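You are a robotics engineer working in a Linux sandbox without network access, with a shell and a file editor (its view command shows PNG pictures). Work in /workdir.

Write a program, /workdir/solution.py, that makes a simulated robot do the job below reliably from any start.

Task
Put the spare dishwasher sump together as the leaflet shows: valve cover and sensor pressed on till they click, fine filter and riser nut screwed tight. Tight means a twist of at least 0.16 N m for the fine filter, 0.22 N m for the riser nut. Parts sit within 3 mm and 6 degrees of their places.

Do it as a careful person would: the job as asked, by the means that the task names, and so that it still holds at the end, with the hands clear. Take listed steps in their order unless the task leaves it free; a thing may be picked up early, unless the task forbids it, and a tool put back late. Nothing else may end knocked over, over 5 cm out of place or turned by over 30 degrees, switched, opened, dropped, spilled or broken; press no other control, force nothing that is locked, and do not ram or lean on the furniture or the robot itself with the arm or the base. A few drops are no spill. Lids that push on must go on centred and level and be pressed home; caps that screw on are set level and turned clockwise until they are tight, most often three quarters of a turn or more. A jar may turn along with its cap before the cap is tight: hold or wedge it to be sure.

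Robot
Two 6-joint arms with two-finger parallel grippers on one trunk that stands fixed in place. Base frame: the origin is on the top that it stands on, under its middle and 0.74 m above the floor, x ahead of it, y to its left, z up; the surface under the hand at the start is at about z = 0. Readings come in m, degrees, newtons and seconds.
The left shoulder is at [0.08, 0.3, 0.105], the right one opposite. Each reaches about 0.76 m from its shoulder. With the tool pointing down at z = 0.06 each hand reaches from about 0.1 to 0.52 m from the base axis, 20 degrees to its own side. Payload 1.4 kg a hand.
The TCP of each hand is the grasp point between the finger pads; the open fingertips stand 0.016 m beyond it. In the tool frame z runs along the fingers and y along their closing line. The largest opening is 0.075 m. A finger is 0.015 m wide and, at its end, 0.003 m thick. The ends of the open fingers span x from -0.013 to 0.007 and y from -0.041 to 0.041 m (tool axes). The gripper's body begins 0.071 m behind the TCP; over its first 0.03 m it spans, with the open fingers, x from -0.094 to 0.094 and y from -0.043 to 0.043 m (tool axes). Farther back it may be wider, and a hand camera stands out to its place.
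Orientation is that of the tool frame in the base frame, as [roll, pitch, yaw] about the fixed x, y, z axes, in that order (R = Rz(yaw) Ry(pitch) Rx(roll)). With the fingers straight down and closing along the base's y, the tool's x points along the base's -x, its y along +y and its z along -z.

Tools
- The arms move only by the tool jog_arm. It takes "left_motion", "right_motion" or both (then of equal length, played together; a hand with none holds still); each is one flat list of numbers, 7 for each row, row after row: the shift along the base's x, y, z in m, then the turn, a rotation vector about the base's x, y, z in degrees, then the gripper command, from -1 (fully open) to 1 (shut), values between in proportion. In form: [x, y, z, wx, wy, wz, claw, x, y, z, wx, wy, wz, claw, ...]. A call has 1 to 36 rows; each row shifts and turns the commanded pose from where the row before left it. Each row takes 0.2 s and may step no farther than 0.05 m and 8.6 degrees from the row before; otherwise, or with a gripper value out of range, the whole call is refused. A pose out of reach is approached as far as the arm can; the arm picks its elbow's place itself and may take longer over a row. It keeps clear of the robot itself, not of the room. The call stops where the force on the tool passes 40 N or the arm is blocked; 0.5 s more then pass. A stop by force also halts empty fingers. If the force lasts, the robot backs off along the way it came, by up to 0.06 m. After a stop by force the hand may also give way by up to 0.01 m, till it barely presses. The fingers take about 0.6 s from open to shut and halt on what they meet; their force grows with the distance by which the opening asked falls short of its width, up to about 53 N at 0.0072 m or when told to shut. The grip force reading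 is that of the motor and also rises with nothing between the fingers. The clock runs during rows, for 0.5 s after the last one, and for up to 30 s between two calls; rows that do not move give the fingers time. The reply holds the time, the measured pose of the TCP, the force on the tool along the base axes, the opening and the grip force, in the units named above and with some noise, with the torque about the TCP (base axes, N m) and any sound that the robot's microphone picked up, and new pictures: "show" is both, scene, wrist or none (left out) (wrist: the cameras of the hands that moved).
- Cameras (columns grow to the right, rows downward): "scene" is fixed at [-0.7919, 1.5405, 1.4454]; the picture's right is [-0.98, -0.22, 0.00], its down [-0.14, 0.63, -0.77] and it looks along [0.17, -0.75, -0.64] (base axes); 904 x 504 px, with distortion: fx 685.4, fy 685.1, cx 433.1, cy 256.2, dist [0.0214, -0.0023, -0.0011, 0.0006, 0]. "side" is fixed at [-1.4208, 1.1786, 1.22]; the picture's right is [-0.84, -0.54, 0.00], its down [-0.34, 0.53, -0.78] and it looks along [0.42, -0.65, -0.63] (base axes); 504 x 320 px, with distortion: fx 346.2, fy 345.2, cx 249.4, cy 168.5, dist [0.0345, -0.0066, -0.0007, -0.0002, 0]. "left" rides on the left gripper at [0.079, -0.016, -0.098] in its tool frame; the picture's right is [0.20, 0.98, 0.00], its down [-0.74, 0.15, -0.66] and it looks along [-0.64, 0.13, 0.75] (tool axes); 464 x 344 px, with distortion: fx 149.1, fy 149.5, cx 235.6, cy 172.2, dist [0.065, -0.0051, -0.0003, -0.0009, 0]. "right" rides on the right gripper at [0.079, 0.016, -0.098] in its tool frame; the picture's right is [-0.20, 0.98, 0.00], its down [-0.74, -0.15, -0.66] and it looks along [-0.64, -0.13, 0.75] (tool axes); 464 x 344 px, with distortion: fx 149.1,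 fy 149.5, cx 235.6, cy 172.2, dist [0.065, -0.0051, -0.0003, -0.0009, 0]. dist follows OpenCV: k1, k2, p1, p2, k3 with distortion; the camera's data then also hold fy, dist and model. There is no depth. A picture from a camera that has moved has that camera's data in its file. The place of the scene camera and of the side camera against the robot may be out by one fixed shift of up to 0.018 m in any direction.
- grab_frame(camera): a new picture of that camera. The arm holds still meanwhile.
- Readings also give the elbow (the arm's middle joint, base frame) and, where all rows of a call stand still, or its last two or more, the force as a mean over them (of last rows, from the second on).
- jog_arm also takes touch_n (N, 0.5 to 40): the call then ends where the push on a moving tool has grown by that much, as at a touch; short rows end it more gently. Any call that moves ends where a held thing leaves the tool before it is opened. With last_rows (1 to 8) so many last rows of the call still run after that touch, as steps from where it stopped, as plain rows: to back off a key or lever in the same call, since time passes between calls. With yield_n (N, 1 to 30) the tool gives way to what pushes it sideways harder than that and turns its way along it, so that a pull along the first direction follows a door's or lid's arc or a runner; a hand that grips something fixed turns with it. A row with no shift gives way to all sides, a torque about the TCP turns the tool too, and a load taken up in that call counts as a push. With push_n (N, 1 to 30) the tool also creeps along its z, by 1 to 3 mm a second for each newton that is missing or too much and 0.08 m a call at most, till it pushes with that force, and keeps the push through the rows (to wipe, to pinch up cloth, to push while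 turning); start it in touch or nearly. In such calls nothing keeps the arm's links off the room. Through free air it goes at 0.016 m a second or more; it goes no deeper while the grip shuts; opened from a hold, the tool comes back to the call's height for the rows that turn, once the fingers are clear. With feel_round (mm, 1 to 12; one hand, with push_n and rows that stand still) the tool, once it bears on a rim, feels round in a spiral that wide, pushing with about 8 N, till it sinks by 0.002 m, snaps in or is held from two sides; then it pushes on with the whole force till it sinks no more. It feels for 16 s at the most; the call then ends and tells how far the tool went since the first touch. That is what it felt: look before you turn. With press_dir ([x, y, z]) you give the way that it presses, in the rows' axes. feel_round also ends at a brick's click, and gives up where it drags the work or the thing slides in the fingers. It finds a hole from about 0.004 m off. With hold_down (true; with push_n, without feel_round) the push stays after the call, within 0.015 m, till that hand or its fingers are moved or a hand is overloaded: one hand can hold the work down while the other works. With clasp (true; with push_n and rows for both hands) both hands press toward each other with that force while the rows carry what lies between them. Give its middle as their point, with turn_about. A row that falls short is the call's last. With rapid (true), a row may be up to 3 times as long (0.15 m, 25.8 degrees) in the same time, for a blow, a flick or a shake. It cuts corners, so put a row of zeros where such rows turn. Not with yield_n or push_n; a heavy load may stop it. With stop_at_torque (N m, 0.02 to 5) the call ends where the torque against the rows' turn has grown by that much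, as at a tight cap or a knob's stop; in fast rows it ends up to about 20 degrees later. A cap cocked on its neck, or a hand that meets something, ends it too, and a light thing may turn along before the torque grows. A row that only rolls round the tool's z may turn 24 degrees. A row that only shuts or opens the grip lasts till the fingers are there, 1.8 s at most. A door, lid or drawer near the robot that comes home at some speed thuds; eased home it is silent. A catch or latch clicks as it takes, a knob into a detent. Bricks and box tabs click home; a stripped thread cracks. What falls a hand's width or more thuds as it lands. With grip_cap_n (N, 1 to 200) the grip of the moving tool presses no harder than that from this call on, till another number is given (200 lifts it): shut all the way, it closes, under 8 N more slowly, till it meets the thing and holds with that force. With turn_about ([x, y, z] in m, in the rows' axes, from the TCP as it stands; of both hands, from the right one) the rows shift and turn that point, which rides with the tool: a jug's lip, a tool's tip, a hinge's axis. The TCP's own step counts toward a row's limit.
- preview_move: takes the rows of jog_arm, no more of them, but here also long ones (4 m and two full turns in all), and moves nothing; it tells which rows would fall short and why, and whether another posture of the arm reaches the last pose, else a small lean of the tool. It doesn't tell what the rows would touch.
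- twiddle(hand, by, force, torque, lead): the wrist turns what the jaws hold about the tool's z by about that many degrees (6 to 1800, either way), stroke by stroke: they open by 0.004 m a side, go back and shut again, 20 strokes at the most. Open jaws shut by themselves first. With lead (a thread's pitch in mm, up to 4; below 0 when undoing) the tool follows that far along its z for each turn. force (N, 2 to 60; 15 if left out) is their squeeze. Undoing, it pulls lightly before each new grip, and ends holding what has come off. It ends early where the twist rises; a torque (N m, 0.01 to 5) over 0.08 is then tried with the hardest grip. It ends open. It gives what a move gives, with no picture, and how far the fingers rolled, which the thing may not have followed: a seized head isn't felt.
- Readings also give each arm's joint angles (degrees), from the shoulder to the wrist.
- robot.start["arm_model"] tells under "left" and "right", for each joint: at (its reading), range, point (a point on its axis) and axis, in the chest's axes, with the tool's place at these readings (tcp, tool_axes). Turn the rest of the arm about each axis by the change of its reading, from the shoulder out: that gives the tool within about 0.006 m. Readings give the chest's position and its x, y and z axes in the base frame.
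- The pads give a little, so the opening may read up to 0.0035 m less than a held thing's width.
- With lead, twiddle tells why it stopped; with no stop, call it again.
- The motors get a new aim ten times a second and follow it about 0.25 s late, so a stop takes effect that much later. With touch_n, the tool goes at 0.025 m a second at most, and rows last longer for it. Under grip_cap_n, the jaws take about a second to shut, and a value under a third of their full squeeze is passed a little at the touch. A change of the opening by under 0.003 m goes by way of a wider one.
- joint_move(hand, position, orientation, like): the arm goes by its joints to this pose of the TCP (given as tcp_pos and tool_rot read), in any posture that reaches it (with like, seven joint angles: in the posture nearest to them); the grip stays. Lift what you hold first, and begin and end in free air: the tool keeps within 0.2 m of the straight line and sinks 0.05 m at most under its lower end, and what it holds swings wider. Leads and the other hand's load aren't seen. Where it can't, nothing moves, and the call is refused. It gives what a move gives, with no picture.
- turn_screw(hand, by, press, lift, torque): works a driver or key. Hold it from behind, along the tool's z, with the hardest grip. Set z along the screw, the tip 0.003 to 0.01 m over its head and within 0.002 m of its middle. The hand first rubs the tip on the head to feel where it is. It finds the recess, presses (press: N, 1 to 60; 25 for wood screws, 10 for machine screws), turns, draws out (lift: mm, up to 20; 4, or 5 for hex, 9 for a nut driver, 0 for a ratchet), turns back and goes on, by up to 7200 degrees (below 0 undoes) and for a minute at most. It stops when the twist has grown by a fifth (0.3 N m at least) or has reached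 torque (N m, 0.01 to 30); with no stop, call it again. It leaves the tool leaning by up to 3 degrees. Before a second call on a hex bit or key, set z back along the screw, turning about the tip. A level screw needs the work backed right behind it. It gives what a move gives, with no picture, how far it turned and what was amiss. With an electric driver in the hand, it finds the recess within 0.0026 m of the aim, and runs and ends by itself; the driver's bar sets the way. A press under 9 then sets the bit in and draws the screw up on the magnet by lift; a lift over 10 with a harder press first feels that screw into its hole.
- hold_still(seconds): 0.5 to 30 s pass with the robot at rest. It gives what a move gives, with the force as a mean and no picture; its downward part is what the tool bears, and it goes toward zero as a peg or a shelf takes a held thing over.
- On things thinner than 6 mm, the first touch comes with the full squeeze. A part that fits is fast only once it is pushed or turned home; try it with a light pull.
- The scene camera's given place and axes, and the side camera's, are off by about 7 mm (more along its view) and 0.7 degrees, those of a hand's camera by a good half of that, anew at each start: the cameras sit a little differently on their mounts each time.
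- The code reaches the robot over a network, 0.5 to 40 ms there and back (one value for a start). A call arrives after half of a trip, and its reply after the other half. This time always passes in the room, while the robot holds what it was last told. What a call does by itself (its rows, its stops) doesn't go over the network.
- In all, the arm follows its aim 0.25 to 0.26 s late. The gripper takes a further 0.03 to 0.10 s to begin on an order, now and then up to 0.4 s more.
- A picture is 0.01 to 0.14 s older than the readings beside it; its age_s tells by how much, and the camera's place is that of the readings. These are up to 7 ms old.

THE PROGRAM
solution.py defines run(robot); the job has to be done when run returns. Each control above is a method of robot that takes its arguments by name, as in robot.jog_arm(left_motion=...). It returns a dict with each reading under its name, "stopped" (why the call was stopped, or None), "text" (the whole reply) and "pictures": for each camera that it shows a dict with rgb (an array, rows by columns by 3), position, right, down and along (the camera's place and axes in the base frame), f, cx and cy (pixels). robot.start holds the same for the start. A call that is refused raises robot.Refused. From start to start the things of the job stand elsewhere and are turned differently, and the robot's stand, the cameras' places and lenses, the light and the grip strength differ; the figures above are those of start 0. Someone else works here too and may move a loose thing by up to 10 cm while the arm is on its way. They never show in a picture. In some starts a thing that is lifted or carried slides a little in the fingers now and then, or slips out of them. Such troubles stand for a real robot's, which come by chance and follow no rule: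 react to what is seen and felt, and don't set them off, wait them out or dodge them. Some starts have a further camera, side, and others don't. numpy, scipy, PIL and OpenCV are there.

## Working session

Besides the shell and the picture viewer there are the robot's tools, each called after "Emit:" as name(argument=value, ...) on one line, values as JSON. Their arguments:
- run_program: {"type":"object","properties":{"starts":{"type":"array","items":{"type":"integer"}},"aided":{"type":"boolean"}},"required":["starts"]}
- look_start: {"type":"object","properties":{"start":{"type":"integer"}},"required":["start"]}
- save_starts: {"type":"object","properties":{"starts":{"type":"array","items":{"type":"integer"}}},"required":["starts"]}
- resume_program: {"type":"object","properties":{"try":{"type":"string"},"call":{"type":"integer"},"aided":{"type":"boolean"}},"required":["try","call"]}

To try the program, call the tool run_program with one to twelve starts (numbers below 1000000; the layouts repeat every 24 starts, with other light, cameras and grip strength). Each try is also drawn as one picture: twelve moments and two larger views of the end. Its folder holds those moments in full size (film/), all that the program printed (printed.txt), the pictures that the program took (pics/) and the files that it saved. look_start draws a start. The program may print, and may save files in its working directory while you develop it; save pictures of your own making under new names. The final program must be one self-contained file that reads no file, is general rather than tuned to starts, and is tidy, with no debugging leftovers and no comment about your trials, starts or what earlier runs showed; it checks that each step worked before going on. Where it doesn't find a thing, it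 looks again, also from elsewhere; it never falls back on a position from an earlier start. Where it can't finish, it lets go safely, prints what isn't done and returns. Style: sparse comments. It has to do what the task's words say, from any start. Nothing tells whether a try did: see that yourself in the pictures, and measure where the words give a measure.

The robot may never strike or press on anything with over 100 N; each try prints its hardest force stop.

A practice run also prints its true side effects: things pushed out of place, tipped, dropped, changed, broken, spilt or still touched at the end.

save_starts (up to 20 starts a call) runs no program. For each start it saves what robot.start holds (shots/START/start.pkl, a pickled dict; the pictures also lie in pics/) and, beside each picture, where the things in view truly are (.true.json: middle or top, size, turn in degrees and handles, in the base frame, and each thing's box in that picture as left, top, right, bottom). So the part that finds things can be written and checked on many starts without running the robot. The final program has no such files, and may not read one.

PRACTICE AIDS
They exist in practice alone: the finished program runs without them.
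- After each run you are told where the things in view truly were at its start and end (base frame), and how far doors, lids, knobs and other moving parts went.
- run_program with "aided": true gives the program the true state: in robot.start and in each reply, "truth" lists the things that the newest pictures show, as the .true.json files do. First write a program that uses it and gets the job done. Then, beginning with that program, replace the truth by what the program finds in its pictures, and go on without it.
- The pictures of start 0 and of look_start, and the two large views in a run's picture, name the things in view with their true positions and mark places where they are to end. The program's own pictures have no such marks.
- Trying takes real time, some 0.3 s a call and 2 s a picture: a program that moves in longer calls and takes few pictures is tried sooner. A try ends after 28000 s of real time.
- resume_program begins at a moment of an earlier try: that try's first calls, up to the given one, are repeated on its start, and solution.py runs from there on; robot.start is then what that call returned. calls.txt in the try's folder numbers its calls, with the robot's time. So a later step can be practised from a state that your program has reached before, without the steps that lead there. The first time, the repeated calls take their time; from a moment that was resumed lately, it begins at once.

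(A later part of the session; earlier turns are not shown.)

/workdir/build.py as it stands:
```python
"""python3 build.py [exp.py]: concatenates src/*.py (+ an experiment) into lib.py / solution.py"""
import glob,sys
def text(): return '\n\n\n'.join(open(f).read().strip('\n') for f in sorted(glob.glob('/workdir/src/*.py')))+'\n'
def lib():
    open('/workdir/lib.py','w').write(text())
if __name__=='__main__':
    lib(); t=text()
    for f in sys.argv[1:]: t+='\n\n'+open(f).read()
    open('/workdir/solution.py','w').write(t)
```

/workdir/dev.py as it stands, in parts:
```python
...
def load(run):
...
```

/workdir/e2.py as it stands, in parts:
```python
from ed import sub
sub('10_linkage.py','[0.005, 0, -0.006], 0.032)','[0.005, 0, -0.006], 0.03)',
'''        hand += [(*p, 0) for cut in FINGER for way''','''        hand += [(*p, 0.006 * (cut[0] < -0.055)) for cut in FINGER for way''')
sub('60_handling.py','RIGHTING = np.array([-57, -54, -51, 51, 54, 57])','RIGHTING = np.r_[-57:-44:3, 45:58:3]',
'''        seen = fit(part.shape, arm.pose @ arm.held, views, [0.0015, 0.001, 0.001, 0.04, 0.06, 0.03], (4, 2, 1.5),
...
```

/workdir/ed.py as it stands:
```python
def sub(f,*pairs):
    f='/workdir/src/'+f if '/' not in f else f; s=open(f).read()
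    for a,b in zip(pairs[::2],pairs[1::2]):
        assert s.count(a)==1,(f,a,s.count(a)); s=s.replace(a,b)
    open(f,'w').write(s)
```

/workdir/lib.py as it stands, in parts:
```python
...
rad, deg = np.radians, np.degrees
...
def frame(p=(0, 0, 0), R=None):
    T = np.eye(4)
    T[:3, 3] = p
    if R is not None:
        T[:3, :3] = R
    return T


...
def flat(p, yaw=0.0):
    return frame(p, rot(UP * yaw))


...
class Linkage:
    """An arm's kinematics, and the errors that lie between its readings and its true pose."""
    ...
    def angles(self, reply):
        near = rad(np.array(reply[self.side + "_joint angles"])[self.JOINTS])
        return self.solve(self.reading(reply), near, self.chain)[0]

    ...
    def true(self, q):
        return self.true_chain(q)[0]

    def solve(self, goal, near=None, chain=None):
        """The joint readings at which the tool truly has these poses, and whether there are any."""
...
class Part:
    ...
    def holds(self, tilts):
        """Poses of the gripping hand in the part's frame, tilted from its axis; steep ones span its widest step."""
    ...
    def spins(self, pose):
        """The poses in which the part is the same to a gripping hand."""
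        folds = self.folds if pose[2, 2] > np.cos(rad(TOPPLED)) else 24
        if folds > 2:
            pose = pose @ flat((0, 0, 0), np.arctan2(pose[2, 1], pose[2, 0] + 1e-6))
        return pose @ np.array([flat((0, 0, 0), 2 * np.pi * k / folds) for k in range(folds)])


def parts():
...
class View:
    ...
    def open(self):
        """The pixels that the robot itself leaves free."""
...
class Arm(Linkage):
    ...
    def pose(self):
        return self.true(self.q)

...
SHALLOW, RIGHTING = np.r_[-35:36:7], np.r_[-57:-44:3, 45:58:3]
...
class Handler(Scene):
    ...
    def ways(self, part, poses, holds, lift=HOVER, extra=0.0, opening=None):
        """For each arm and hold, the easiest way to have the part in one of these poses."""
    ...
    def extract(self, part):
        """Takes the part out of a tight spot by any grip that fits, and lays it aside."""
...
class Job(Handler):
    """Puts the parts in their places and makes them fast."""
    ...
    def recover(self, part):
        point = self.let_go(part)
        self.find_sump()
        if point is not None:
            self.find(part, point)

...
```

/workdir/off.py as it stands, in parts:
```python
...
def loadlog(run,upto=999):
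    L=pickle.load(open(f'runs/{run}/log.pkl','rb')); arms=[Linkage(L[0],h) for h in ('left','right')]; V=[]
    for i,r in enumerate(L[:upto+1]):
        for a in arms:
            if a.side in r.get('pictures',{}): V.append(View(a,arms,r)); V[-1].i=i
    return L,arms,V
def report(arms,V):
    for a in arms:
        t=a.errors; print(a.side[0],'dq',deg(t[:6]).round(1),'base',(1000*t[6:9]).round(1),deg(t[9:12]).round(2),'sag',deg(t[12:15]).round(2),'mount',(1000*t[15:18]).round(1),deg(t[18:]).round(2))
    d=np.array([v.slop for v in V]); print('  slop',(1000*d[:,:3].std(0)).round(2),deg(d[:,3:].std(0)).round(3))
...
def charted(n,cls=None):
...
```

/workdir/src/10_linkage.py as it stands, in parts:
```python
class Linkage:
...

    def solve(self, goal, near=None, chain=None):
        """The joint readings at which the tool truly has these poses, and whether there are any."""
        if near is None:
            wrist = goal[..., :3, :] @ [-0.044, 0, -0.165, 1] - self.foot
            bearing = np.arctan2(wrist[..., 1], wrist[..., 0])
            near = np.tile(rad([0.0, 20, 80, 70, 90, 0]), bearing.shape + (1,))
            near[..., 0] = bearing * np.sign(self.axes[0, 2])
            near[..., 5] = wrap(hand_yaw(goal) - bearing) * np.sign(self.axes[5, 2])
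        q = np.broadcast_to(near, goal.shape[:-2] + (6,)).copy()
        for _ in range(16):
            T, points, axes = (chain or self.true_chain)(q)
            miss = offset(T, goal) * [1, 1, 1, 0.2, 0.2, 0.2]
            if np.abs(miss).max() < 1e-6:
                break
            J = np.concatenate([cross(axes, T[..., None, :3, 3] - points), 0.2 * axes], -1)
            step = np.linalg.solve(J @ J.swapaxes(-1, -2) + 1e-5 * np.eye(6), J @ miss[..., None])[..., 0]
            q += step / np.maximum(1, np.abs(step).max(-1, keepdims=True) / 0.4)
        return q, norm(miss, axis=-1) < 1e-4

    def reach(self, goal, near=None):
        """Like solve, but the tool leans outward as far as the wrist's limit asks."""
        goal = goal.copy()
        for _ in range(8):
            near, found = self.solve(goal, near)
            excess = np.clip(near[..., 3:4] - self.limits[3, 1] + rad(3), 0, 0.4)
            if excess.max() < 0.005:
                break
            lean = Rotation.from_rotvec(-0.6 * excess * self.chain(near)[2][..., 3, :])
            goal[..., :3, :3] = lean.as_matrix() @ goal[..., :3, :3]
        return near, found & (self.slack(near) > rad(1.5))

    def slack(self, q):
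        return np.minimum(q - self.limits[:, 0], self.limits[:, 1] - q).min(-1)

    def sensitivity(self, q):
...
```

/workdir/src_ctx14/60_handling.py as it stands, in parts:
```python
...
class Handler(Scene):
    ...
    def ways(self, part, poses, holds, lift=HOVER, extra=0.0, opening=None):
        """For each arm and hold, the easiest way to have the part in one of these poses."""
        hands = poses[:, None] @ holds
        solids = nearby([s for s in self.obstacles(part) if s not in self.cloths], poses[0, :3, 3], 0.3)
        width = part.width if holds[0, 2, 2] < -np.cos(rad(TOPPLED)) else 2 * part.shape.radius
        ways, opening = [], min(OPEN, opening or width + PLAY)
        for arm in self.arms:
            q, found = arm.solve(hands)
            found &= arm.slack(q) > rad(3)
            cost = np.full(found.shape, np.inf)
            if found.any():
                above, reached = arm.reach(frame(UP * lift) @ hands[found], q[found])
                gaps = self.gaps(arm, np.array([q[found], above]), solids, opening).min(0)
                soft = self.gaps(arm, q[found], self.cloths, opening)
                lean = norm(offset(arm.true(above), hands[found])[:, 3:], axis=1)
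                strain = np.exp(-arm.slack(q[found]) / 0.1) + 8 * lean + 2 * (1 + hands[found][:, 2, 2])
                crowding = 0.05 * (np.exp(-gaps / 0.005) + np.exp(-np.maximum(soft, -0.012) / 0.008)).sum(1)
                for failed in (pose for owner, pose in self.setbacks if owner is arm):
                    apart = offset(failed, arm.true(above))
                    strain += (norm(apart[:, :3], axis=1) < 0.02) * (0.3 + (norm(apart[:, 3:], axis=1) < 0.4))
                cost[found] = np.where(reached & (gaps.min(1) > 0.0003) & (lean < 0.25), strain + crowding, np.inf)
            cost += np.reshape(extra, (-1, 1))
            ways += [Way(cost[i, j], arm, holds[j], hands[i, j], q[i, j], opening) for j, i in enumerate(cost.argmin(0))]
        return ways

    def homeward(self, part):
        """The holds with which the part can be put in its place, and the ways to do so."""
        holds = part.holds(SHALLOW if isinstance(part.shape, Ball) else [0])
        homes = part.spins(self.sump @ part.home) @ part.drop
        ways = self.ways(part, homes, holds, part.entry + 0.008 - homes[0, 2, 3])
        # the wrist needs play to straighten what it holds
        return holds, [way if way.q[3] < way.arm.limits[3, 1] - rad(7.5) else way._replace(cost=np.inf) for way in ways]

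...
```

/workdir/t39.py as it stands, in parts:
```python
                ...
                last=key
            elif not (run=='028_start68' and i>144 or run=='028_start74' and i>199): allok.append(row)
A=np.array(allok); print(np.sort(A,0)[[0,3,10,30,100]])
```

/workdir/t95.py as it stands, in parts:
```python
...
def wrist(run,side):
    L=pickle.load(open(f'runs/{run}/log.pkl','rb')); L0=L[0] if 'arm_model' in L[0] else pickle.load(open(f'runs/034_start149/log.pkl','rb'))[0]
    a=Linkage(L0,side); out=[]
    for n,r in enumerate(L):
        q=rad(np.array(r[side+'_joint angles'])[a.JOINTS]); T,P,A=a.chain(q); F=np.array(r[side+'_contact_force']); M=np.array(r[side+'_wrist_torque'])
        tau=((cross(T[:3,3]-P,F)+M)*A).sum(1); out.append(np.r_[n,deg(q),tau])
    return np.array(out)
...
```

Emit:
run_program(starts=[149,74], aided=true)

```text
start 149: the program ran to its end; ended at 96 s after 65 calls; force stops 0; side effects: none; picture: runs/039_start149/film.png
truly, at the start (base frame, m): spare sump unit middle [0.313, 0.155, 0.041], turned -86.0 degrees; valve ball middle [0.442, -0.06, 0.008], turned -93.0 degrees; riser seal middle [0.204, 0.382, 0.016], turned -86.0 degrees; sieve plate middle [0.311, 0.39, 0.026], turned -86.0 degrees; coarse strainer middle [0.101, 0.038, 0.025], turned 145.0 degrees; valve cover middle [0.413, -0.229, 0.008], turned -144.0 degrees; water sensor middle [0.04, -0.132, 0.01], turned 134.0 degrees; fine filter middle [0.244, -0.111, 0.038], turned -56.0 degrees; riser nut middle [0.089, -0.079, 0.009], turned 117.0 degrees; red tea towel middle [0.35, -0.323, 0.021], its own corners [[0.225, -0.327, 0.001], [0.316, -0.373, 0.001], [0.49, -0.273, 0.001], [0.38, -0.37, 0.023]], 19% lying open; blue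 parts tray middle [0.281, 0.388, 0.008], turned -86.0 degrees; beige parts tray middle [0.305, -0.086, 0.007], turned -97.0 degrees; sump leaflet middle [0.599, 0.165, 0.133], turned -93.0 degrees; green glass cloth middle [0.303, 0.647, 0.022], its own corners [[0.358, 0.699, 0.007], [0.318, 0.6, 0.001], [0.367, 0.617, 0.032], [0.238, 0.773, 0.001]], 25% lying open
truly, at the end (base frame, m): spare sump unit middle [0.313, 0.155, 0.041], turned -86.0 degrees; valve ball middle [0.442, -0.06, 0.008], turned -93.0 degrees; riser seal middle [0.204, 0.382, 0.016], turned -86.0 degrees; sieve plate middle [0.311, 0.39, 0.026], turned -86.0 degrees; coarse strainer middle [0.101, 0.038, 0.025], turned 145.0 degrees; valve cover middle [0.413, -0.229, 0.008], turned -144.0 degrees; water sensor middle [0.04, -0.132, 0.01], turned 134.0 degrees; fine filter middle [0.244, -0.111, 0.038], turned -56.0 degrees; riser nut middle [0.089, -0.079, 0.009], turned 117.0 degrees; beige parts tray middle [0.305, -0.086, 0.007], turned -97.0 degrees; blue parts tray middle [0.281, 0.388, 0.008], turned -86.0 degrees; red tea towel middle [0.35, -0.323, 0.021], its own corners [[0.225, -0.327, 0.001], [0.316, -0.373, 0.001], [0.49, -0.273, 0.001], [0.38, -0.37, 0.023]], 19% lying open; green glass cloth middle [0.303, 0.647, 0.022], its own corners [[0.358, 0.699, 0.007], [0.318, 0.6, 0.001], [0.367, 0.617, 0.032], [0.238, 0.773, 0.001]], 25% lying open; sump leaflet middle [0.599, 0.165, 0.133], turned -93.0 degrees
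l 50 10 85 0 70:69.5/86 76:76.2/85 82:81.9/85 86:83.4/85 70:73.5/84 [270.  53. 163.]
l 68 10 85 0 70:69.8/85 76:76.0/85 82:81.8/85 86:83.8/85 70:73.5/84 [183.   1. 163.]
l 68 40 50 0 70:69.5/51 76:76.0/50 82:80.0/49 86:80.3/51 70:79.4/48 [ 227. -111.  131.]
l 68 40 50 100 70:69.3/51 76:75.6/50 82:80.0/49 86:80.5/51 70:79.0/48 [ 205. -175.  144.]
l 68 40 50 -105 70:68.3/52 76:76.3/50 82:80.0/50 86:80.3/51 70:78.4/49 [ 287. -144.  142.]
l 50 40 50 -105 70:70.0/50 76:75.5/51 82:78.6/50 86:79.2/53 70:77.7/46 [422. -62. 154.]
r 50 10 85 0 70:70.2/85 76:75.9/85 82:81.8/85 86:86.2/85 70:69.9/85 [274. -45. 160.]
r 68 10 85 0 70:69.8/85 76:75.9/85 82:81.8/85 86:86.0/85 70:70.2/85 [185.  10. 161.]
r 68 40 50 0 70:70.5/49 76:75.9/50 82:81.3/51 86:86.1/50 70:70.4/50 [237. 140. 126.]
r 68 40 50 100 70:70.2/50 76:76.0/50 82:82.8/49 86:85.7/50 70:69.7/51 [216. 201. 143.]
r 68 40 50 -105 70:71.1/49 76:75.9/50 82:82.7/49 86:85.1/51 70:70.3/50 [297. 172. 147.]
r 50 40 50 -105 70:69.9/50 76:75.9/50 82:82.0/50 86:86.4/50 70:70.1/50 [431.  76. 143.]

start 74: the program ran to its end; ended at 95 s after 65 calls; force stops 0; side effects: none; picture: runs/039_start74/film.png
truly, at the start (base frame, m): spare sump unit middle [0.295, 0.152, 0.041], turned -95.0 degrees; valve ball middle [0.442, -0.138, 0.008], turned 137.0 degrees; riser seal middle [0.195, 0.398, 0.016], turned -90.0 degrees; sieve plate middle [0.32, 0.49, 0.025], turned -146.0 degrees; coarse strainer middle [0.351, -0.259, 0.025], turned -27.0 degrees; valve cover middle [0.151, -0.032, 0.008], turned -59.0 degrees; fine filter middle [0.363, -0.027, 0.038], turned -90.0 degrees; riser nut middle [0.101, -0.131, 0.009], turned -39.0 degrees; red tea towel middle [0.348, -0.327, 0.024], its own corners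 [[0.224, -0.326, 0.001], [0.316, -0.374, 0.001], [0.489, -0.275, 0.001], [0.394, -0.366, 0.005]], 18% lying open; blue parts tray middle [0.273, 0.398, 0.008], turned -90.0 degrees; beige parts tray middle [0.301, -0.079, 0.007], turned -90.0 degrees; sump leaflet middle [0.586, 0.156, 0.133], turned -90.0 degrees; green glass cloth middle [0.303, 0.647, 0.022], its own corners [[0.358, 0.699, 0.007], [0.318, 0.6, 0.001], [0.367, 0.617, 0.032], [0.238, 0.773, 0.001]], 25% lying open; drain pump motor middle [0.361, 0.156, -0.271], turned -90.0 degrees; spares tray middle [0.361, 0.316, -0.306], turned -90.0 degrees; beige narrow tray middle [0.311, -0.184, -0.305], turned -90.0 degrees
truly, at the end (base frame, m): spare sump unit middle [0.295, 0.152, 0.041], turned -95.0 degrees; valve ball middle [0.442, -0.138, 0.008], turned 137.0 degrees; riser seal middle [0.195, 0.398, 0.016], turned -90.0 degrees; sieve plate middle [0.32, 0.49, 0.025], turned -146.0 degrees; coarse strainer middle [0.351, -0.259, 0.025], turned -27.0 degrees; valve cover middle [0.151, -0.032, 0.008], turned -59.0 degrees; water sensor middle [0.243, -0.035, 0.014], turned 90.0 degrees; fine filter middle [0.363, -0.027, 0.038], turned -90.0 degrees; riser nut middle [0.101, -0.131, 0.009], turned -39.0 degrees; beige parts tray middle [0.301, -0.079, 0.007], turned -90.0 degrees; blue parts tray middle [0.273, 0.398, 0.008], turned -90.0 degrees; red tea towel middle [0.348, -0.327, 0.024], its own corners [[0.224, -0.326, 0.001], [0.316, -0.374, 0.001], [0.489, -0.275, 0.001], [0.394, -0.366, 0.005]], 18% lying open; green glass cloth middle [0.303, 0.647, 0.022], its own corners [[0.358, 0.699, 0.007], [0.318, 0.6, 0.001], [0.367, 0.617, 0.032], [0.238, 0.773, 0.001]], 25% lying open;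 sump leaflet middle [0.586, 0.156, 0.133], turned -90.0 degrees
l 50 10 85 0 70:70.3/83 76:76.3/85 82:81.8/85 86:84.9/85 70:71.0/85 [271.  48. 159.]
l 68 10 85 0 70:69.9/85 76:75.9/85 82:82.3/85 86:85.2/85 70:70.8/85 [184.  -5. 159.]
l 68 40 50 0 70:69.4/51 76:76.8/48 82:82.2/50 86:84.1/50 70:72.6/49 [ 238. -131.  130.]
l 68 40 50 100 70:69.1/51 76:76.0/50 82:82.0/50 86:83.9/50 70:72.3/50 [ 215. -192.  144.]
l 68 40 50 -105 70:70.1/50 76:75.9/50 82:81.3/51 86:83.9/50 70:73.6/49 [ 294. -163.  146.]
l 50 40 50 -105 70:69.7/51 76:75.1/51 82:81.8/49 86:82.2/50 70:76.1/48 [419. -63. 145.]
r 50 10 85 0 70:68.8/87 76:76.0/85 82:81.6/85 86:86.4/85 70:70.7/84 [275. -44. 163.]
r 68 10 85 0 70:69.6/86 76:75.8/85 82:81.8/85 86:86.3/85 70:69.8/86 [183.   7. 159.]
r 68 40 50 0 70:69.7/50 76:76.2/49 82:82.2/50 86:85.4/51 70:70.7/49 [236. 142. 128.]
r 68 40 50 100 70:71.4/48 76:75.7/50 82:82.5/50 86:84.9/51 70:70.5/50 [213. 201. 148.]
r 68 40 50 -105 70:70.7/48 76:74.8/52 82:82.3/49 86:86.3/50 70:69.4/51 [294. 172. 142.]
r 50 40 50 -105 70:71.2/48 76:74.4/52 82:82.9/49 86:85.7/50 70:70.8/50 [427.  78. 142.]
```

```bash
cd /workdir && cat > t98.py <<'E'
from off import *
np.set_printoptions(precision=1)
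for run,src in (('039_start149','034_start149'),('039_start74','028_start74')):
    L=pickle.load(open(f'runs/{run}/log.pkl','rb')); st=sorted(glob.glob(f'runs/{src}/state_*.pkl'))[0]
    arms=[Linkage(L[0],s) for s in ('left','right')]
    for a,x in zip(arms,pickle.load(open(st,'rb'))['arms']): a.errors=x['errors']
    report(arms,[type('V',(),{'slop':np.zeros(6)})]); a=arms[0]
    Q=[a.angles(L[n]) for n in range(6,33,5)]
    if '149' in run:
        M=pickle.load(open('runs/034_start149/log.pkl','rb')); Q+=[a.angles(M[n]) for n in (204,205,208,211,222,228)]
    for q in Q:
        T=a.true(q); out=[]
        for sh in ((0,0,0),(0.005,0,0),(0,0,0.005)):
            n,f=a.solve(frame(sh)@T,q,a.chain); out+=[deg(n[2:4]),f]
        print(deg(q),(deg(q+a.errors[:6]))[3].round(1),*out)
E
python3 t98.py
```

```text
l dq [ 0.  -0.6  0.1  6.   1.5 -1.4] base [14.7 -4.3 -3.7] [ 0.8 -0.2 -0. ] sag [0.1 0.3 0.5] mount [ 2.8 -2.  -5.8] [-0.4  0.2  0. ]
r dq [ 0.1 -0.3  0.7 -0.7  0.7 -0.8] base [-14.7   4.3  -2.7] [-0.  -0.8  0.1] sag [0.1 0.  0.4] mount [-2.4 -1.   7.9] [ 0.1  0.1 -0. ]
  slop [0. 0. 0.] [0. 0. 0.]
[50.  10.  85.3 83.4 90.  -0.1] 89.4 [84.  89.2] True [83.  89.4] True [82.6 90.4] True
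[68.2 10.  84.9 83.8 90.1  0.3] 89.8 [84.4 89.4] True [83.8 89.5] True [83.1 90.6] True
[68.  40.1 50.7 80.3 89.9 -0.1] 86.4 [46.8 88.2] True [45.5 88.8] True [44.8 89.7] True
[ 68.2  39.9  51.3  80.5  90.4 100.4] 86.5 [47.5 88.3] True [46.2 88.8] True [45.6 89.8] True
[  67.9   40.2   50.5   80.3   89.9 -105.3] 86.4 [46.6 88.2] True [45.2 88.8] True [44.6 89.8] True
[  49.7   39.3   52.9   79.2   90.1 -105.1] 85.3 [47.5 87.8] True [45.2 88.7] True [45.5 89.2] True
[  64.    58.1   31.9   73.2   87.8 -109.1] 79.3 [11.5 89.8] False [ 9.7 90.2] False [ 5.3 93.5] False
[  64.3   60.6   26.2   69.1   88.2 -109. ] 75.1 [-6.  91.6] False [15.9 80.5] False [35.2 70.7] False
[  64.3   59.3   32.5   73.8   87.8 -109.1] 79.9 [16.9 88. ] False [ 7.1 92.5] False [14.7 89.6] False
[  64.6   60.5   30.7   65.    90.  -108.9] 71.0 [ 7.8 83. ] False [31.2 70.8] False [31.5 71.2] False
[  64.2   55.7   37.4   75.7   87.8 -109. ] 81.8 [26.2 87.6] True [20.5 90.4] True [21.8 90.4] True
[  64.1   51.8   39.4   76.9   87.9 -109. ] 83.0 [30.4 87.6] True [26.8 89.4] True [27.  89.9] True
l dq [-0.1  0.1  0.6  5.2 -0.7  1.9] base [18.8  0.3 -4.2] [ 0.1 -0.7  0.1] sag [0.1 0.1 0.6] mount [-3.5  0.8  9. ] [-0.3 -0.2 -0. ]
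r dq [ 0.   0.   0.4 -3.5  0.8 -0.3] base [-18.8  -0.3   0.2] [-0.  -0.9  0. ] sag [0.1 0.1 0.4] mount [-1.9  0.3  0.6] [ 0.3  0.3 -0. ]
  slop [0. 0. 0.] [0. 0. 0.]
[50.1  9.6 85.2 84.9 89.9  0.1] 90.1 [84.1 89.7] True [83.2 89.9] True [82.8 90.9] True
[68.3 10.  84.9 85.2 90.5  0.2] 90.4 [85.1 89.7] True [84.5 89.8] True [83.7 90.9] True
[68.  40.  49.9 84.1 89.9  0.2] 89.3 [48.2 89.9] True [46.8 90.5] True [46.2 91.4] True
[ 68.3  40.   50.2  83.9  90.2 100.2] 89.1 [48.5 89.7] True [47.2 90.3] True [46.6 91.2] True
[  68.    39.8   49.7   83.9   90.2 -105.2] 89.1 [48.  89.8] True [46.6 90.3] True [46.  91.3] True
[  49.8   40.1   50.3   82.2   89.9 -104.9] 87.4 [45.5 89.4] True [43.  90.5] True [43.3 91. ] True
```

```bash
cd /workdir
python3 - <<'E'
from ed import sub
sub('10_linkage.py','''    def solve(self, goal, near=None, chain=None):''','''    def solve(self, goal, near=None, chain=None, rounds=16):''',
'''        for _ in range(16):''','''        for _ in range(rounds):''',
'''            excess = np.clip(near[..., 3:4] - self.limits[3, 1] + rad(3), 0, 0.4)
''','''            play = self.play(near)
            excess = np.clip(rad(3) - play[..., 3:4], 0, 0.4)
''','''        return near, found & (self.slack(near) > rad(1.5))

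    def slack(self, q):
        return np.minimum(q - self.limits[:, 0], self.limits[:, 1] - q).min(-1)
''','''        return near, found & (play.min(-1) > rad(1.5))

    def play(self, q):
        """How far each joint can turn before its reading meets a limit, or the joint itself its stop."""
        both = np.array([q, self.solve(self.true(q), q, self.chain, 2)[0]])
        read, real = np.minimum(both - self.limits[:, 0], self.limits[:, 1] - both)
        return np.minimum(read, real + rad(1.5))
''')
sub('60_handling.py','''            found &= arm.slack(q) > rad(3)
''','''            play = arm.play(q).min(-1)
            found &= play > rad(3)
''','np.exp(-arm.slack(q[found]) / 0.1)','np.exp(-play[found] / 0.1)',
'way if way.q[3] < way.arm.limits[3, 1] - rad(7.5) else','way if way.arm.play(way.q)[3] > rad(7.5) else')
E
grep -n "slack\|limits" src/*.py; python3 build.py; (python3 t30.py $(seq 0 11) > o0.txt 2>&1 & sleep 5; python3 t30.py $(seq 12 23) > o1.txt 2>&1; wait); cat o0.txt o1.txt | cut -c1-250
```

```text
src/10_linkage.py:10:        axes, points, zero, limits = (np.array(model[key], float)[self.JOINTS]
src/10_linkage.py:15:        limits[2, 0] = max(limits[2, 0], 39)
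src/10_linkage.py:16:        self.zero, self.limits = rad(zero), rad(limits)
src/10_linkage.py:100:        read, real = np.minimum(both - self.limits[:, 0], self.limits[:, 1] - both)
src/40_robot.py:170:        low, high = (arm.limits + rad([3, -3])).T
src/70_job.py:40:            lookout = arm.true(np.clip(aside, *(arm.limits + rad([3, -3])).T))
0 seal:l0.9 ball:l0.8 sens:l0.6 cove:l0.8 plat:l0.4 nut:r+1.3 filt:r+0.8 stra:r+0.4
1 seal:l0.8 ball:l0.9 sens:r0.8 cove:r+1.5 plat:l0.5 nut:l0.5 filt:r+0.3 stra:l+0.6
2 seal:l0.8 ball:r0.9 sens:l0.5 cove:l0.7 plat:l+0.6 nut:r+1.3 filt:l0.3 stra:COV(r c1.4 o42 yaw95 p0 [-2. 30.] 5s)
3 seal:l0.8 ball:l0.8 sens:r1.6 cove:r+1.6 plat:l0.2 nut:r+1.3 filt:l0.4 stra:r+1.1
4 seal:l0.7 ball:l0.8 sens:EXTR(r c0.7 o31 yaw-19 p0 [0. 0.] 2s) cove:l0.8 plat:l+0.4 nut:r+1.6 filt:l1.2 stra:r+0.5
5 seal:l0.8 ball:r1.2 sens:r0.7 cove:r+1.7 plat:l0.2 nut:r+1.4 filt:none stra:r+0.3
6 seal:r0.8 ball:r0.8 sens:r0.5 cove:COV(r c6.2 o35 yaw75 p20 [ 8. 29.] 2s) plat:r0.5 nut:r0.6 filt:r0.2 stra:COV(r c1.7 o43 yaw-63 p-20 [-14.  27.] 4s)
7 seal:l0.8 ball:l0.9 sens:l0.5 cove:r+1.5 plat:l+0.5 nut:COV(r c1.6 o48 yaw120 p0 [-15.  26.] 3s) filt:l0.7 stra:COV(r c1.2 o43 yaw73 p-0 [ 9. 29.] 4s)
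8 seal:l0.8 ball:l0.8 sens:r1.4 cove:l0.7 plat:l0.3 nut:l0.6 filt:r+0.3 stra:r+0.9
9 seal:l0.8 ball:l0.8 sens:l+5.4 cove:l0.8 plat:l0.2 nut:l0.5 filt:r+1.1 stra:none
10 seal:l0.8 ball:r0.8 sens:r0.5 cove:COV(r c9.8 o41 yaw75 p0 [ 5. 17.] 2s) plat:l0.3 nut:r0.7 filt:r0.7 stra:r+0.5
11 seal:l0.8 ball:l0.9 sens:l0.5 cove:r+1.6 plat:l0.7 nut:r+1.5 filt:l0.2 stra:r+0.5
12 seal:l0.8 ball:l0.9 sens:l0.5 cove:r+1.5 plat:l0.2 nut:l0.7 filt:r+0.3 stra:r+0.4
13 seal:l0.8 ball:l0.8 sens:l0.5 cove:l0.8 plat:l0.2 nut:r+2.0 filt:l0.3 stra:COV(r c0.7 o61 yaw84 p-0 [ 3. 30.] 5s)
14 seal:l0.8 ball:r1.2 sens:r+1.9 cove:r+1.6 plat:l0.9 nut:COV(r c3.5 o48 yaw120 p20 [-15.  26.] 3s) filt:l0.2 stra:l+0.9
15 seal:l0.8 ball:r1.0 sens:r0.7 cove:r+1.6 plat:l+0.4 nut:r+1.4 filt:r+0.8 stra:r+0.6
16 seal:l0.8 ball:l0.8 sens:r+1.4 cove:r+1.5 plat:l0.3 nut:l0.5 filt:r+0.3 stra:r+0.5
17 seal:r0.8 ball:r1.4 sens:r0.5 cove:r0.7 plat:l+0.6 nut:r0.6 filt:r0.2 stra:COV(r c5.1 o38 yaw81 p20 [ 5. 30.] 4s)
18 seal:l0.9 ball:l0.9 sens:r0.7 cove:l1.0 plat:l0.3 nut:r+1.4 filt:l0.3 stra:r+0.5
19 seal:l0.7 ball:l0.9 sens:l0.5 cove:l0.7 plat:l0.3 nut:l0.5 filt:l0.3 stra:r+0.5
20 seal:l0.8 ball:r1.1 sens:l+6.7 cove:r+1.6 plat:l0.2 nut:l0.5 filt:r+0.3 stra:r+0.5
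21 seal:l0.7 ball:r0.9 sens:r+1.1 cove:l0.9 plat:l+0.6 nut:r+1.4 filt:r+0.3 stra:l0.4
22 seal:l0.7 ball:l0.8 sens:r+1.0 cove:l0.7 plat:l0.1 nut:COV(r c2.8 o48 yaw135 p20 [-21.  21.] 3s) filt:r+0.4 stra:l0.4
23 seal:l0.8 ball:l1.1 sens:r+0.8 cove:l0.7 plat:l0.4 nut:r+1.3 filt:l0.3 stra:l0.4
```

```bash
cd /workdir && cat > t99.py <<'E'
from off import *
class Done(Exception): pass
def pick(s,part,way,slide=np.zeros(3)): s.got=(way,slide); raise Done
Job.pick=pick
S=charted(int(sys.argv[1])); p=S.parts[int(sys.argv[2])]
for o in S.parts:
    if o is not p: o.pose=None
print(p.name,[a.foot for a in S.arms])
ys=np.arange(-0.30,0.31,0.025)
print('     ',*[f'{100*y:3.0f}' for y in ys])
for x in np.arange(0.2,-0.031,-0.025):
    row=[]
    for y in ys:
        p.pose=flat((x,y,0))
        if min(norm(p.pose[:3,3]-a.foot) for a in S.arms)<0.055 or np.hypot(x,y)<0.06: row.append('  #'); continue
        w=S.ways(p,p.spins(p.pose),p.holds(SHALLOW)); c=min(w,key=lambda w:w.cost)
        if c.cost<np.inf: row.append('  '+c.arm.side[0]); continue
        try: S.extract(p)
        except Done: row.append('  e')
        except Trouble: row.append('  X')
    print(f'{100*x:5.1f}',*row,flush=True)
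E
python3 t99.py 13 3 > o0.txt & sleep 4; python3 t99.py 5 5 > o1.txt; wait; cat o0.txt o1.txt
```

```text
valve cover [array([0.0601, 0.3   , 0.    ]), array([ 0.0601, -0.3   ,  0.    ])]
      -30 -27 -25 -22 -20 -17 -15 -12 -10  -7  -5  -2   0   3   5   8  10  13  15  18  20  23  25  28  30
 20.0   r   r   r   r   r   X   X   X   X   X   X   X   X   X   l   l   l   X   l   l   l   l   X   l   X
 17.5   r   r   r   r   r   l   X   X   X   X   X   X   X   r   l   l   l   l   l   l   l   l   l   l   X
 15.0   r   r   r   r   r   r   r   r   r   r   r   r   r   l   l   l   l   l   l   l   l   l   X   l   X
 12.5   X   X   X   r   r   r   r   r   r   r   r   l   r   l   l   l   l   l   l   l   l   X   X   X   X
 10.0   #   #   X   X   r   r   r   r   r   r   l   l   r   r   l   l   l   l   l   l   X   X   X   #   #
  7.5   #   #   #   X   X   r   r   r   r   r   l   l   l   r   r   l   l   l   l   l   X   X   #   #   #
  5.0   #   #   #   X   X   r   r   r   r   l   l   #   #   #   r   r   l   l   l   l   X   X   #   #   #
  2.5   #   #   X   X   X   r   r   r   r   r   #   #   #   #   #   l   l   l   l   l   X   X   X   #   #
  0.0   X   X   X   X   r   r   r   r   r   r   #   #   #   #   #   l   l   l   l   l   l   X   X   X   X
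 -2.5   X   r   r   r   r   r   r   r   r   r   #   #   #   #   #   l   l   l   l   l   l   l   l   l   X
riser nut [array([0.0601, 0.3   , 0.    ]), array([ 0.0601, -0.3   ,  0.    ])]
      -30 -27 -25 -22 -20 -17 -15 -12 -10  -7  -5  -2   0   3   5   8  10  13  15  18  20  23  25  28  30
 20.0   r   r   r   r   r   e   e   e   e   e   e   e   e   r   l   l   l   X   l   l   l   X   X   l   e
 17.5   r   r   r   r   r   l   r   e   e   e   r   r   r   l   l   l   l   l   l   l   l   l   l   l   X
 15.0   X   r   r   l   r   r   r   r   r   r   r   r   l   l   l   l   l   l   l   l   l   l   X   X   X
 12.5   X   X   X   r   r   r   r   r   r   r   r   l   r   l   l   l   l   l   l   l   l   X   X   X   X
 10.0   #   #   X   X   r   r   r   r   r   r   l   l   r   r   l   l   l   l   l   l   X   X   X   #   #
  7.5   #   #   #   X   X   r   r   r   r   r   l   l   r   r   r   l   l   l   l   l   X   X   #   #   #
  5.0   #   #   #   X   X   r   r   r   r   l   l   #   #   #   r   r   l   l   l   l   X   X   #   #   #
  2.5   #   #   X   X   X   r   r   r   r   r   #   #   #   #   #   l   l   l   l   l   X   X   X   #   #
  0.0   X   X   X   X   r   r   r   r   r   r   #   #   #   #   #   l   l   l   l   l   l   X   X   X   X
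 -2.5   X   X   r   r   r   r   r   r   r   r   #   #   #   #   #   l   l   l   l   l   l   l   l   X   X
```

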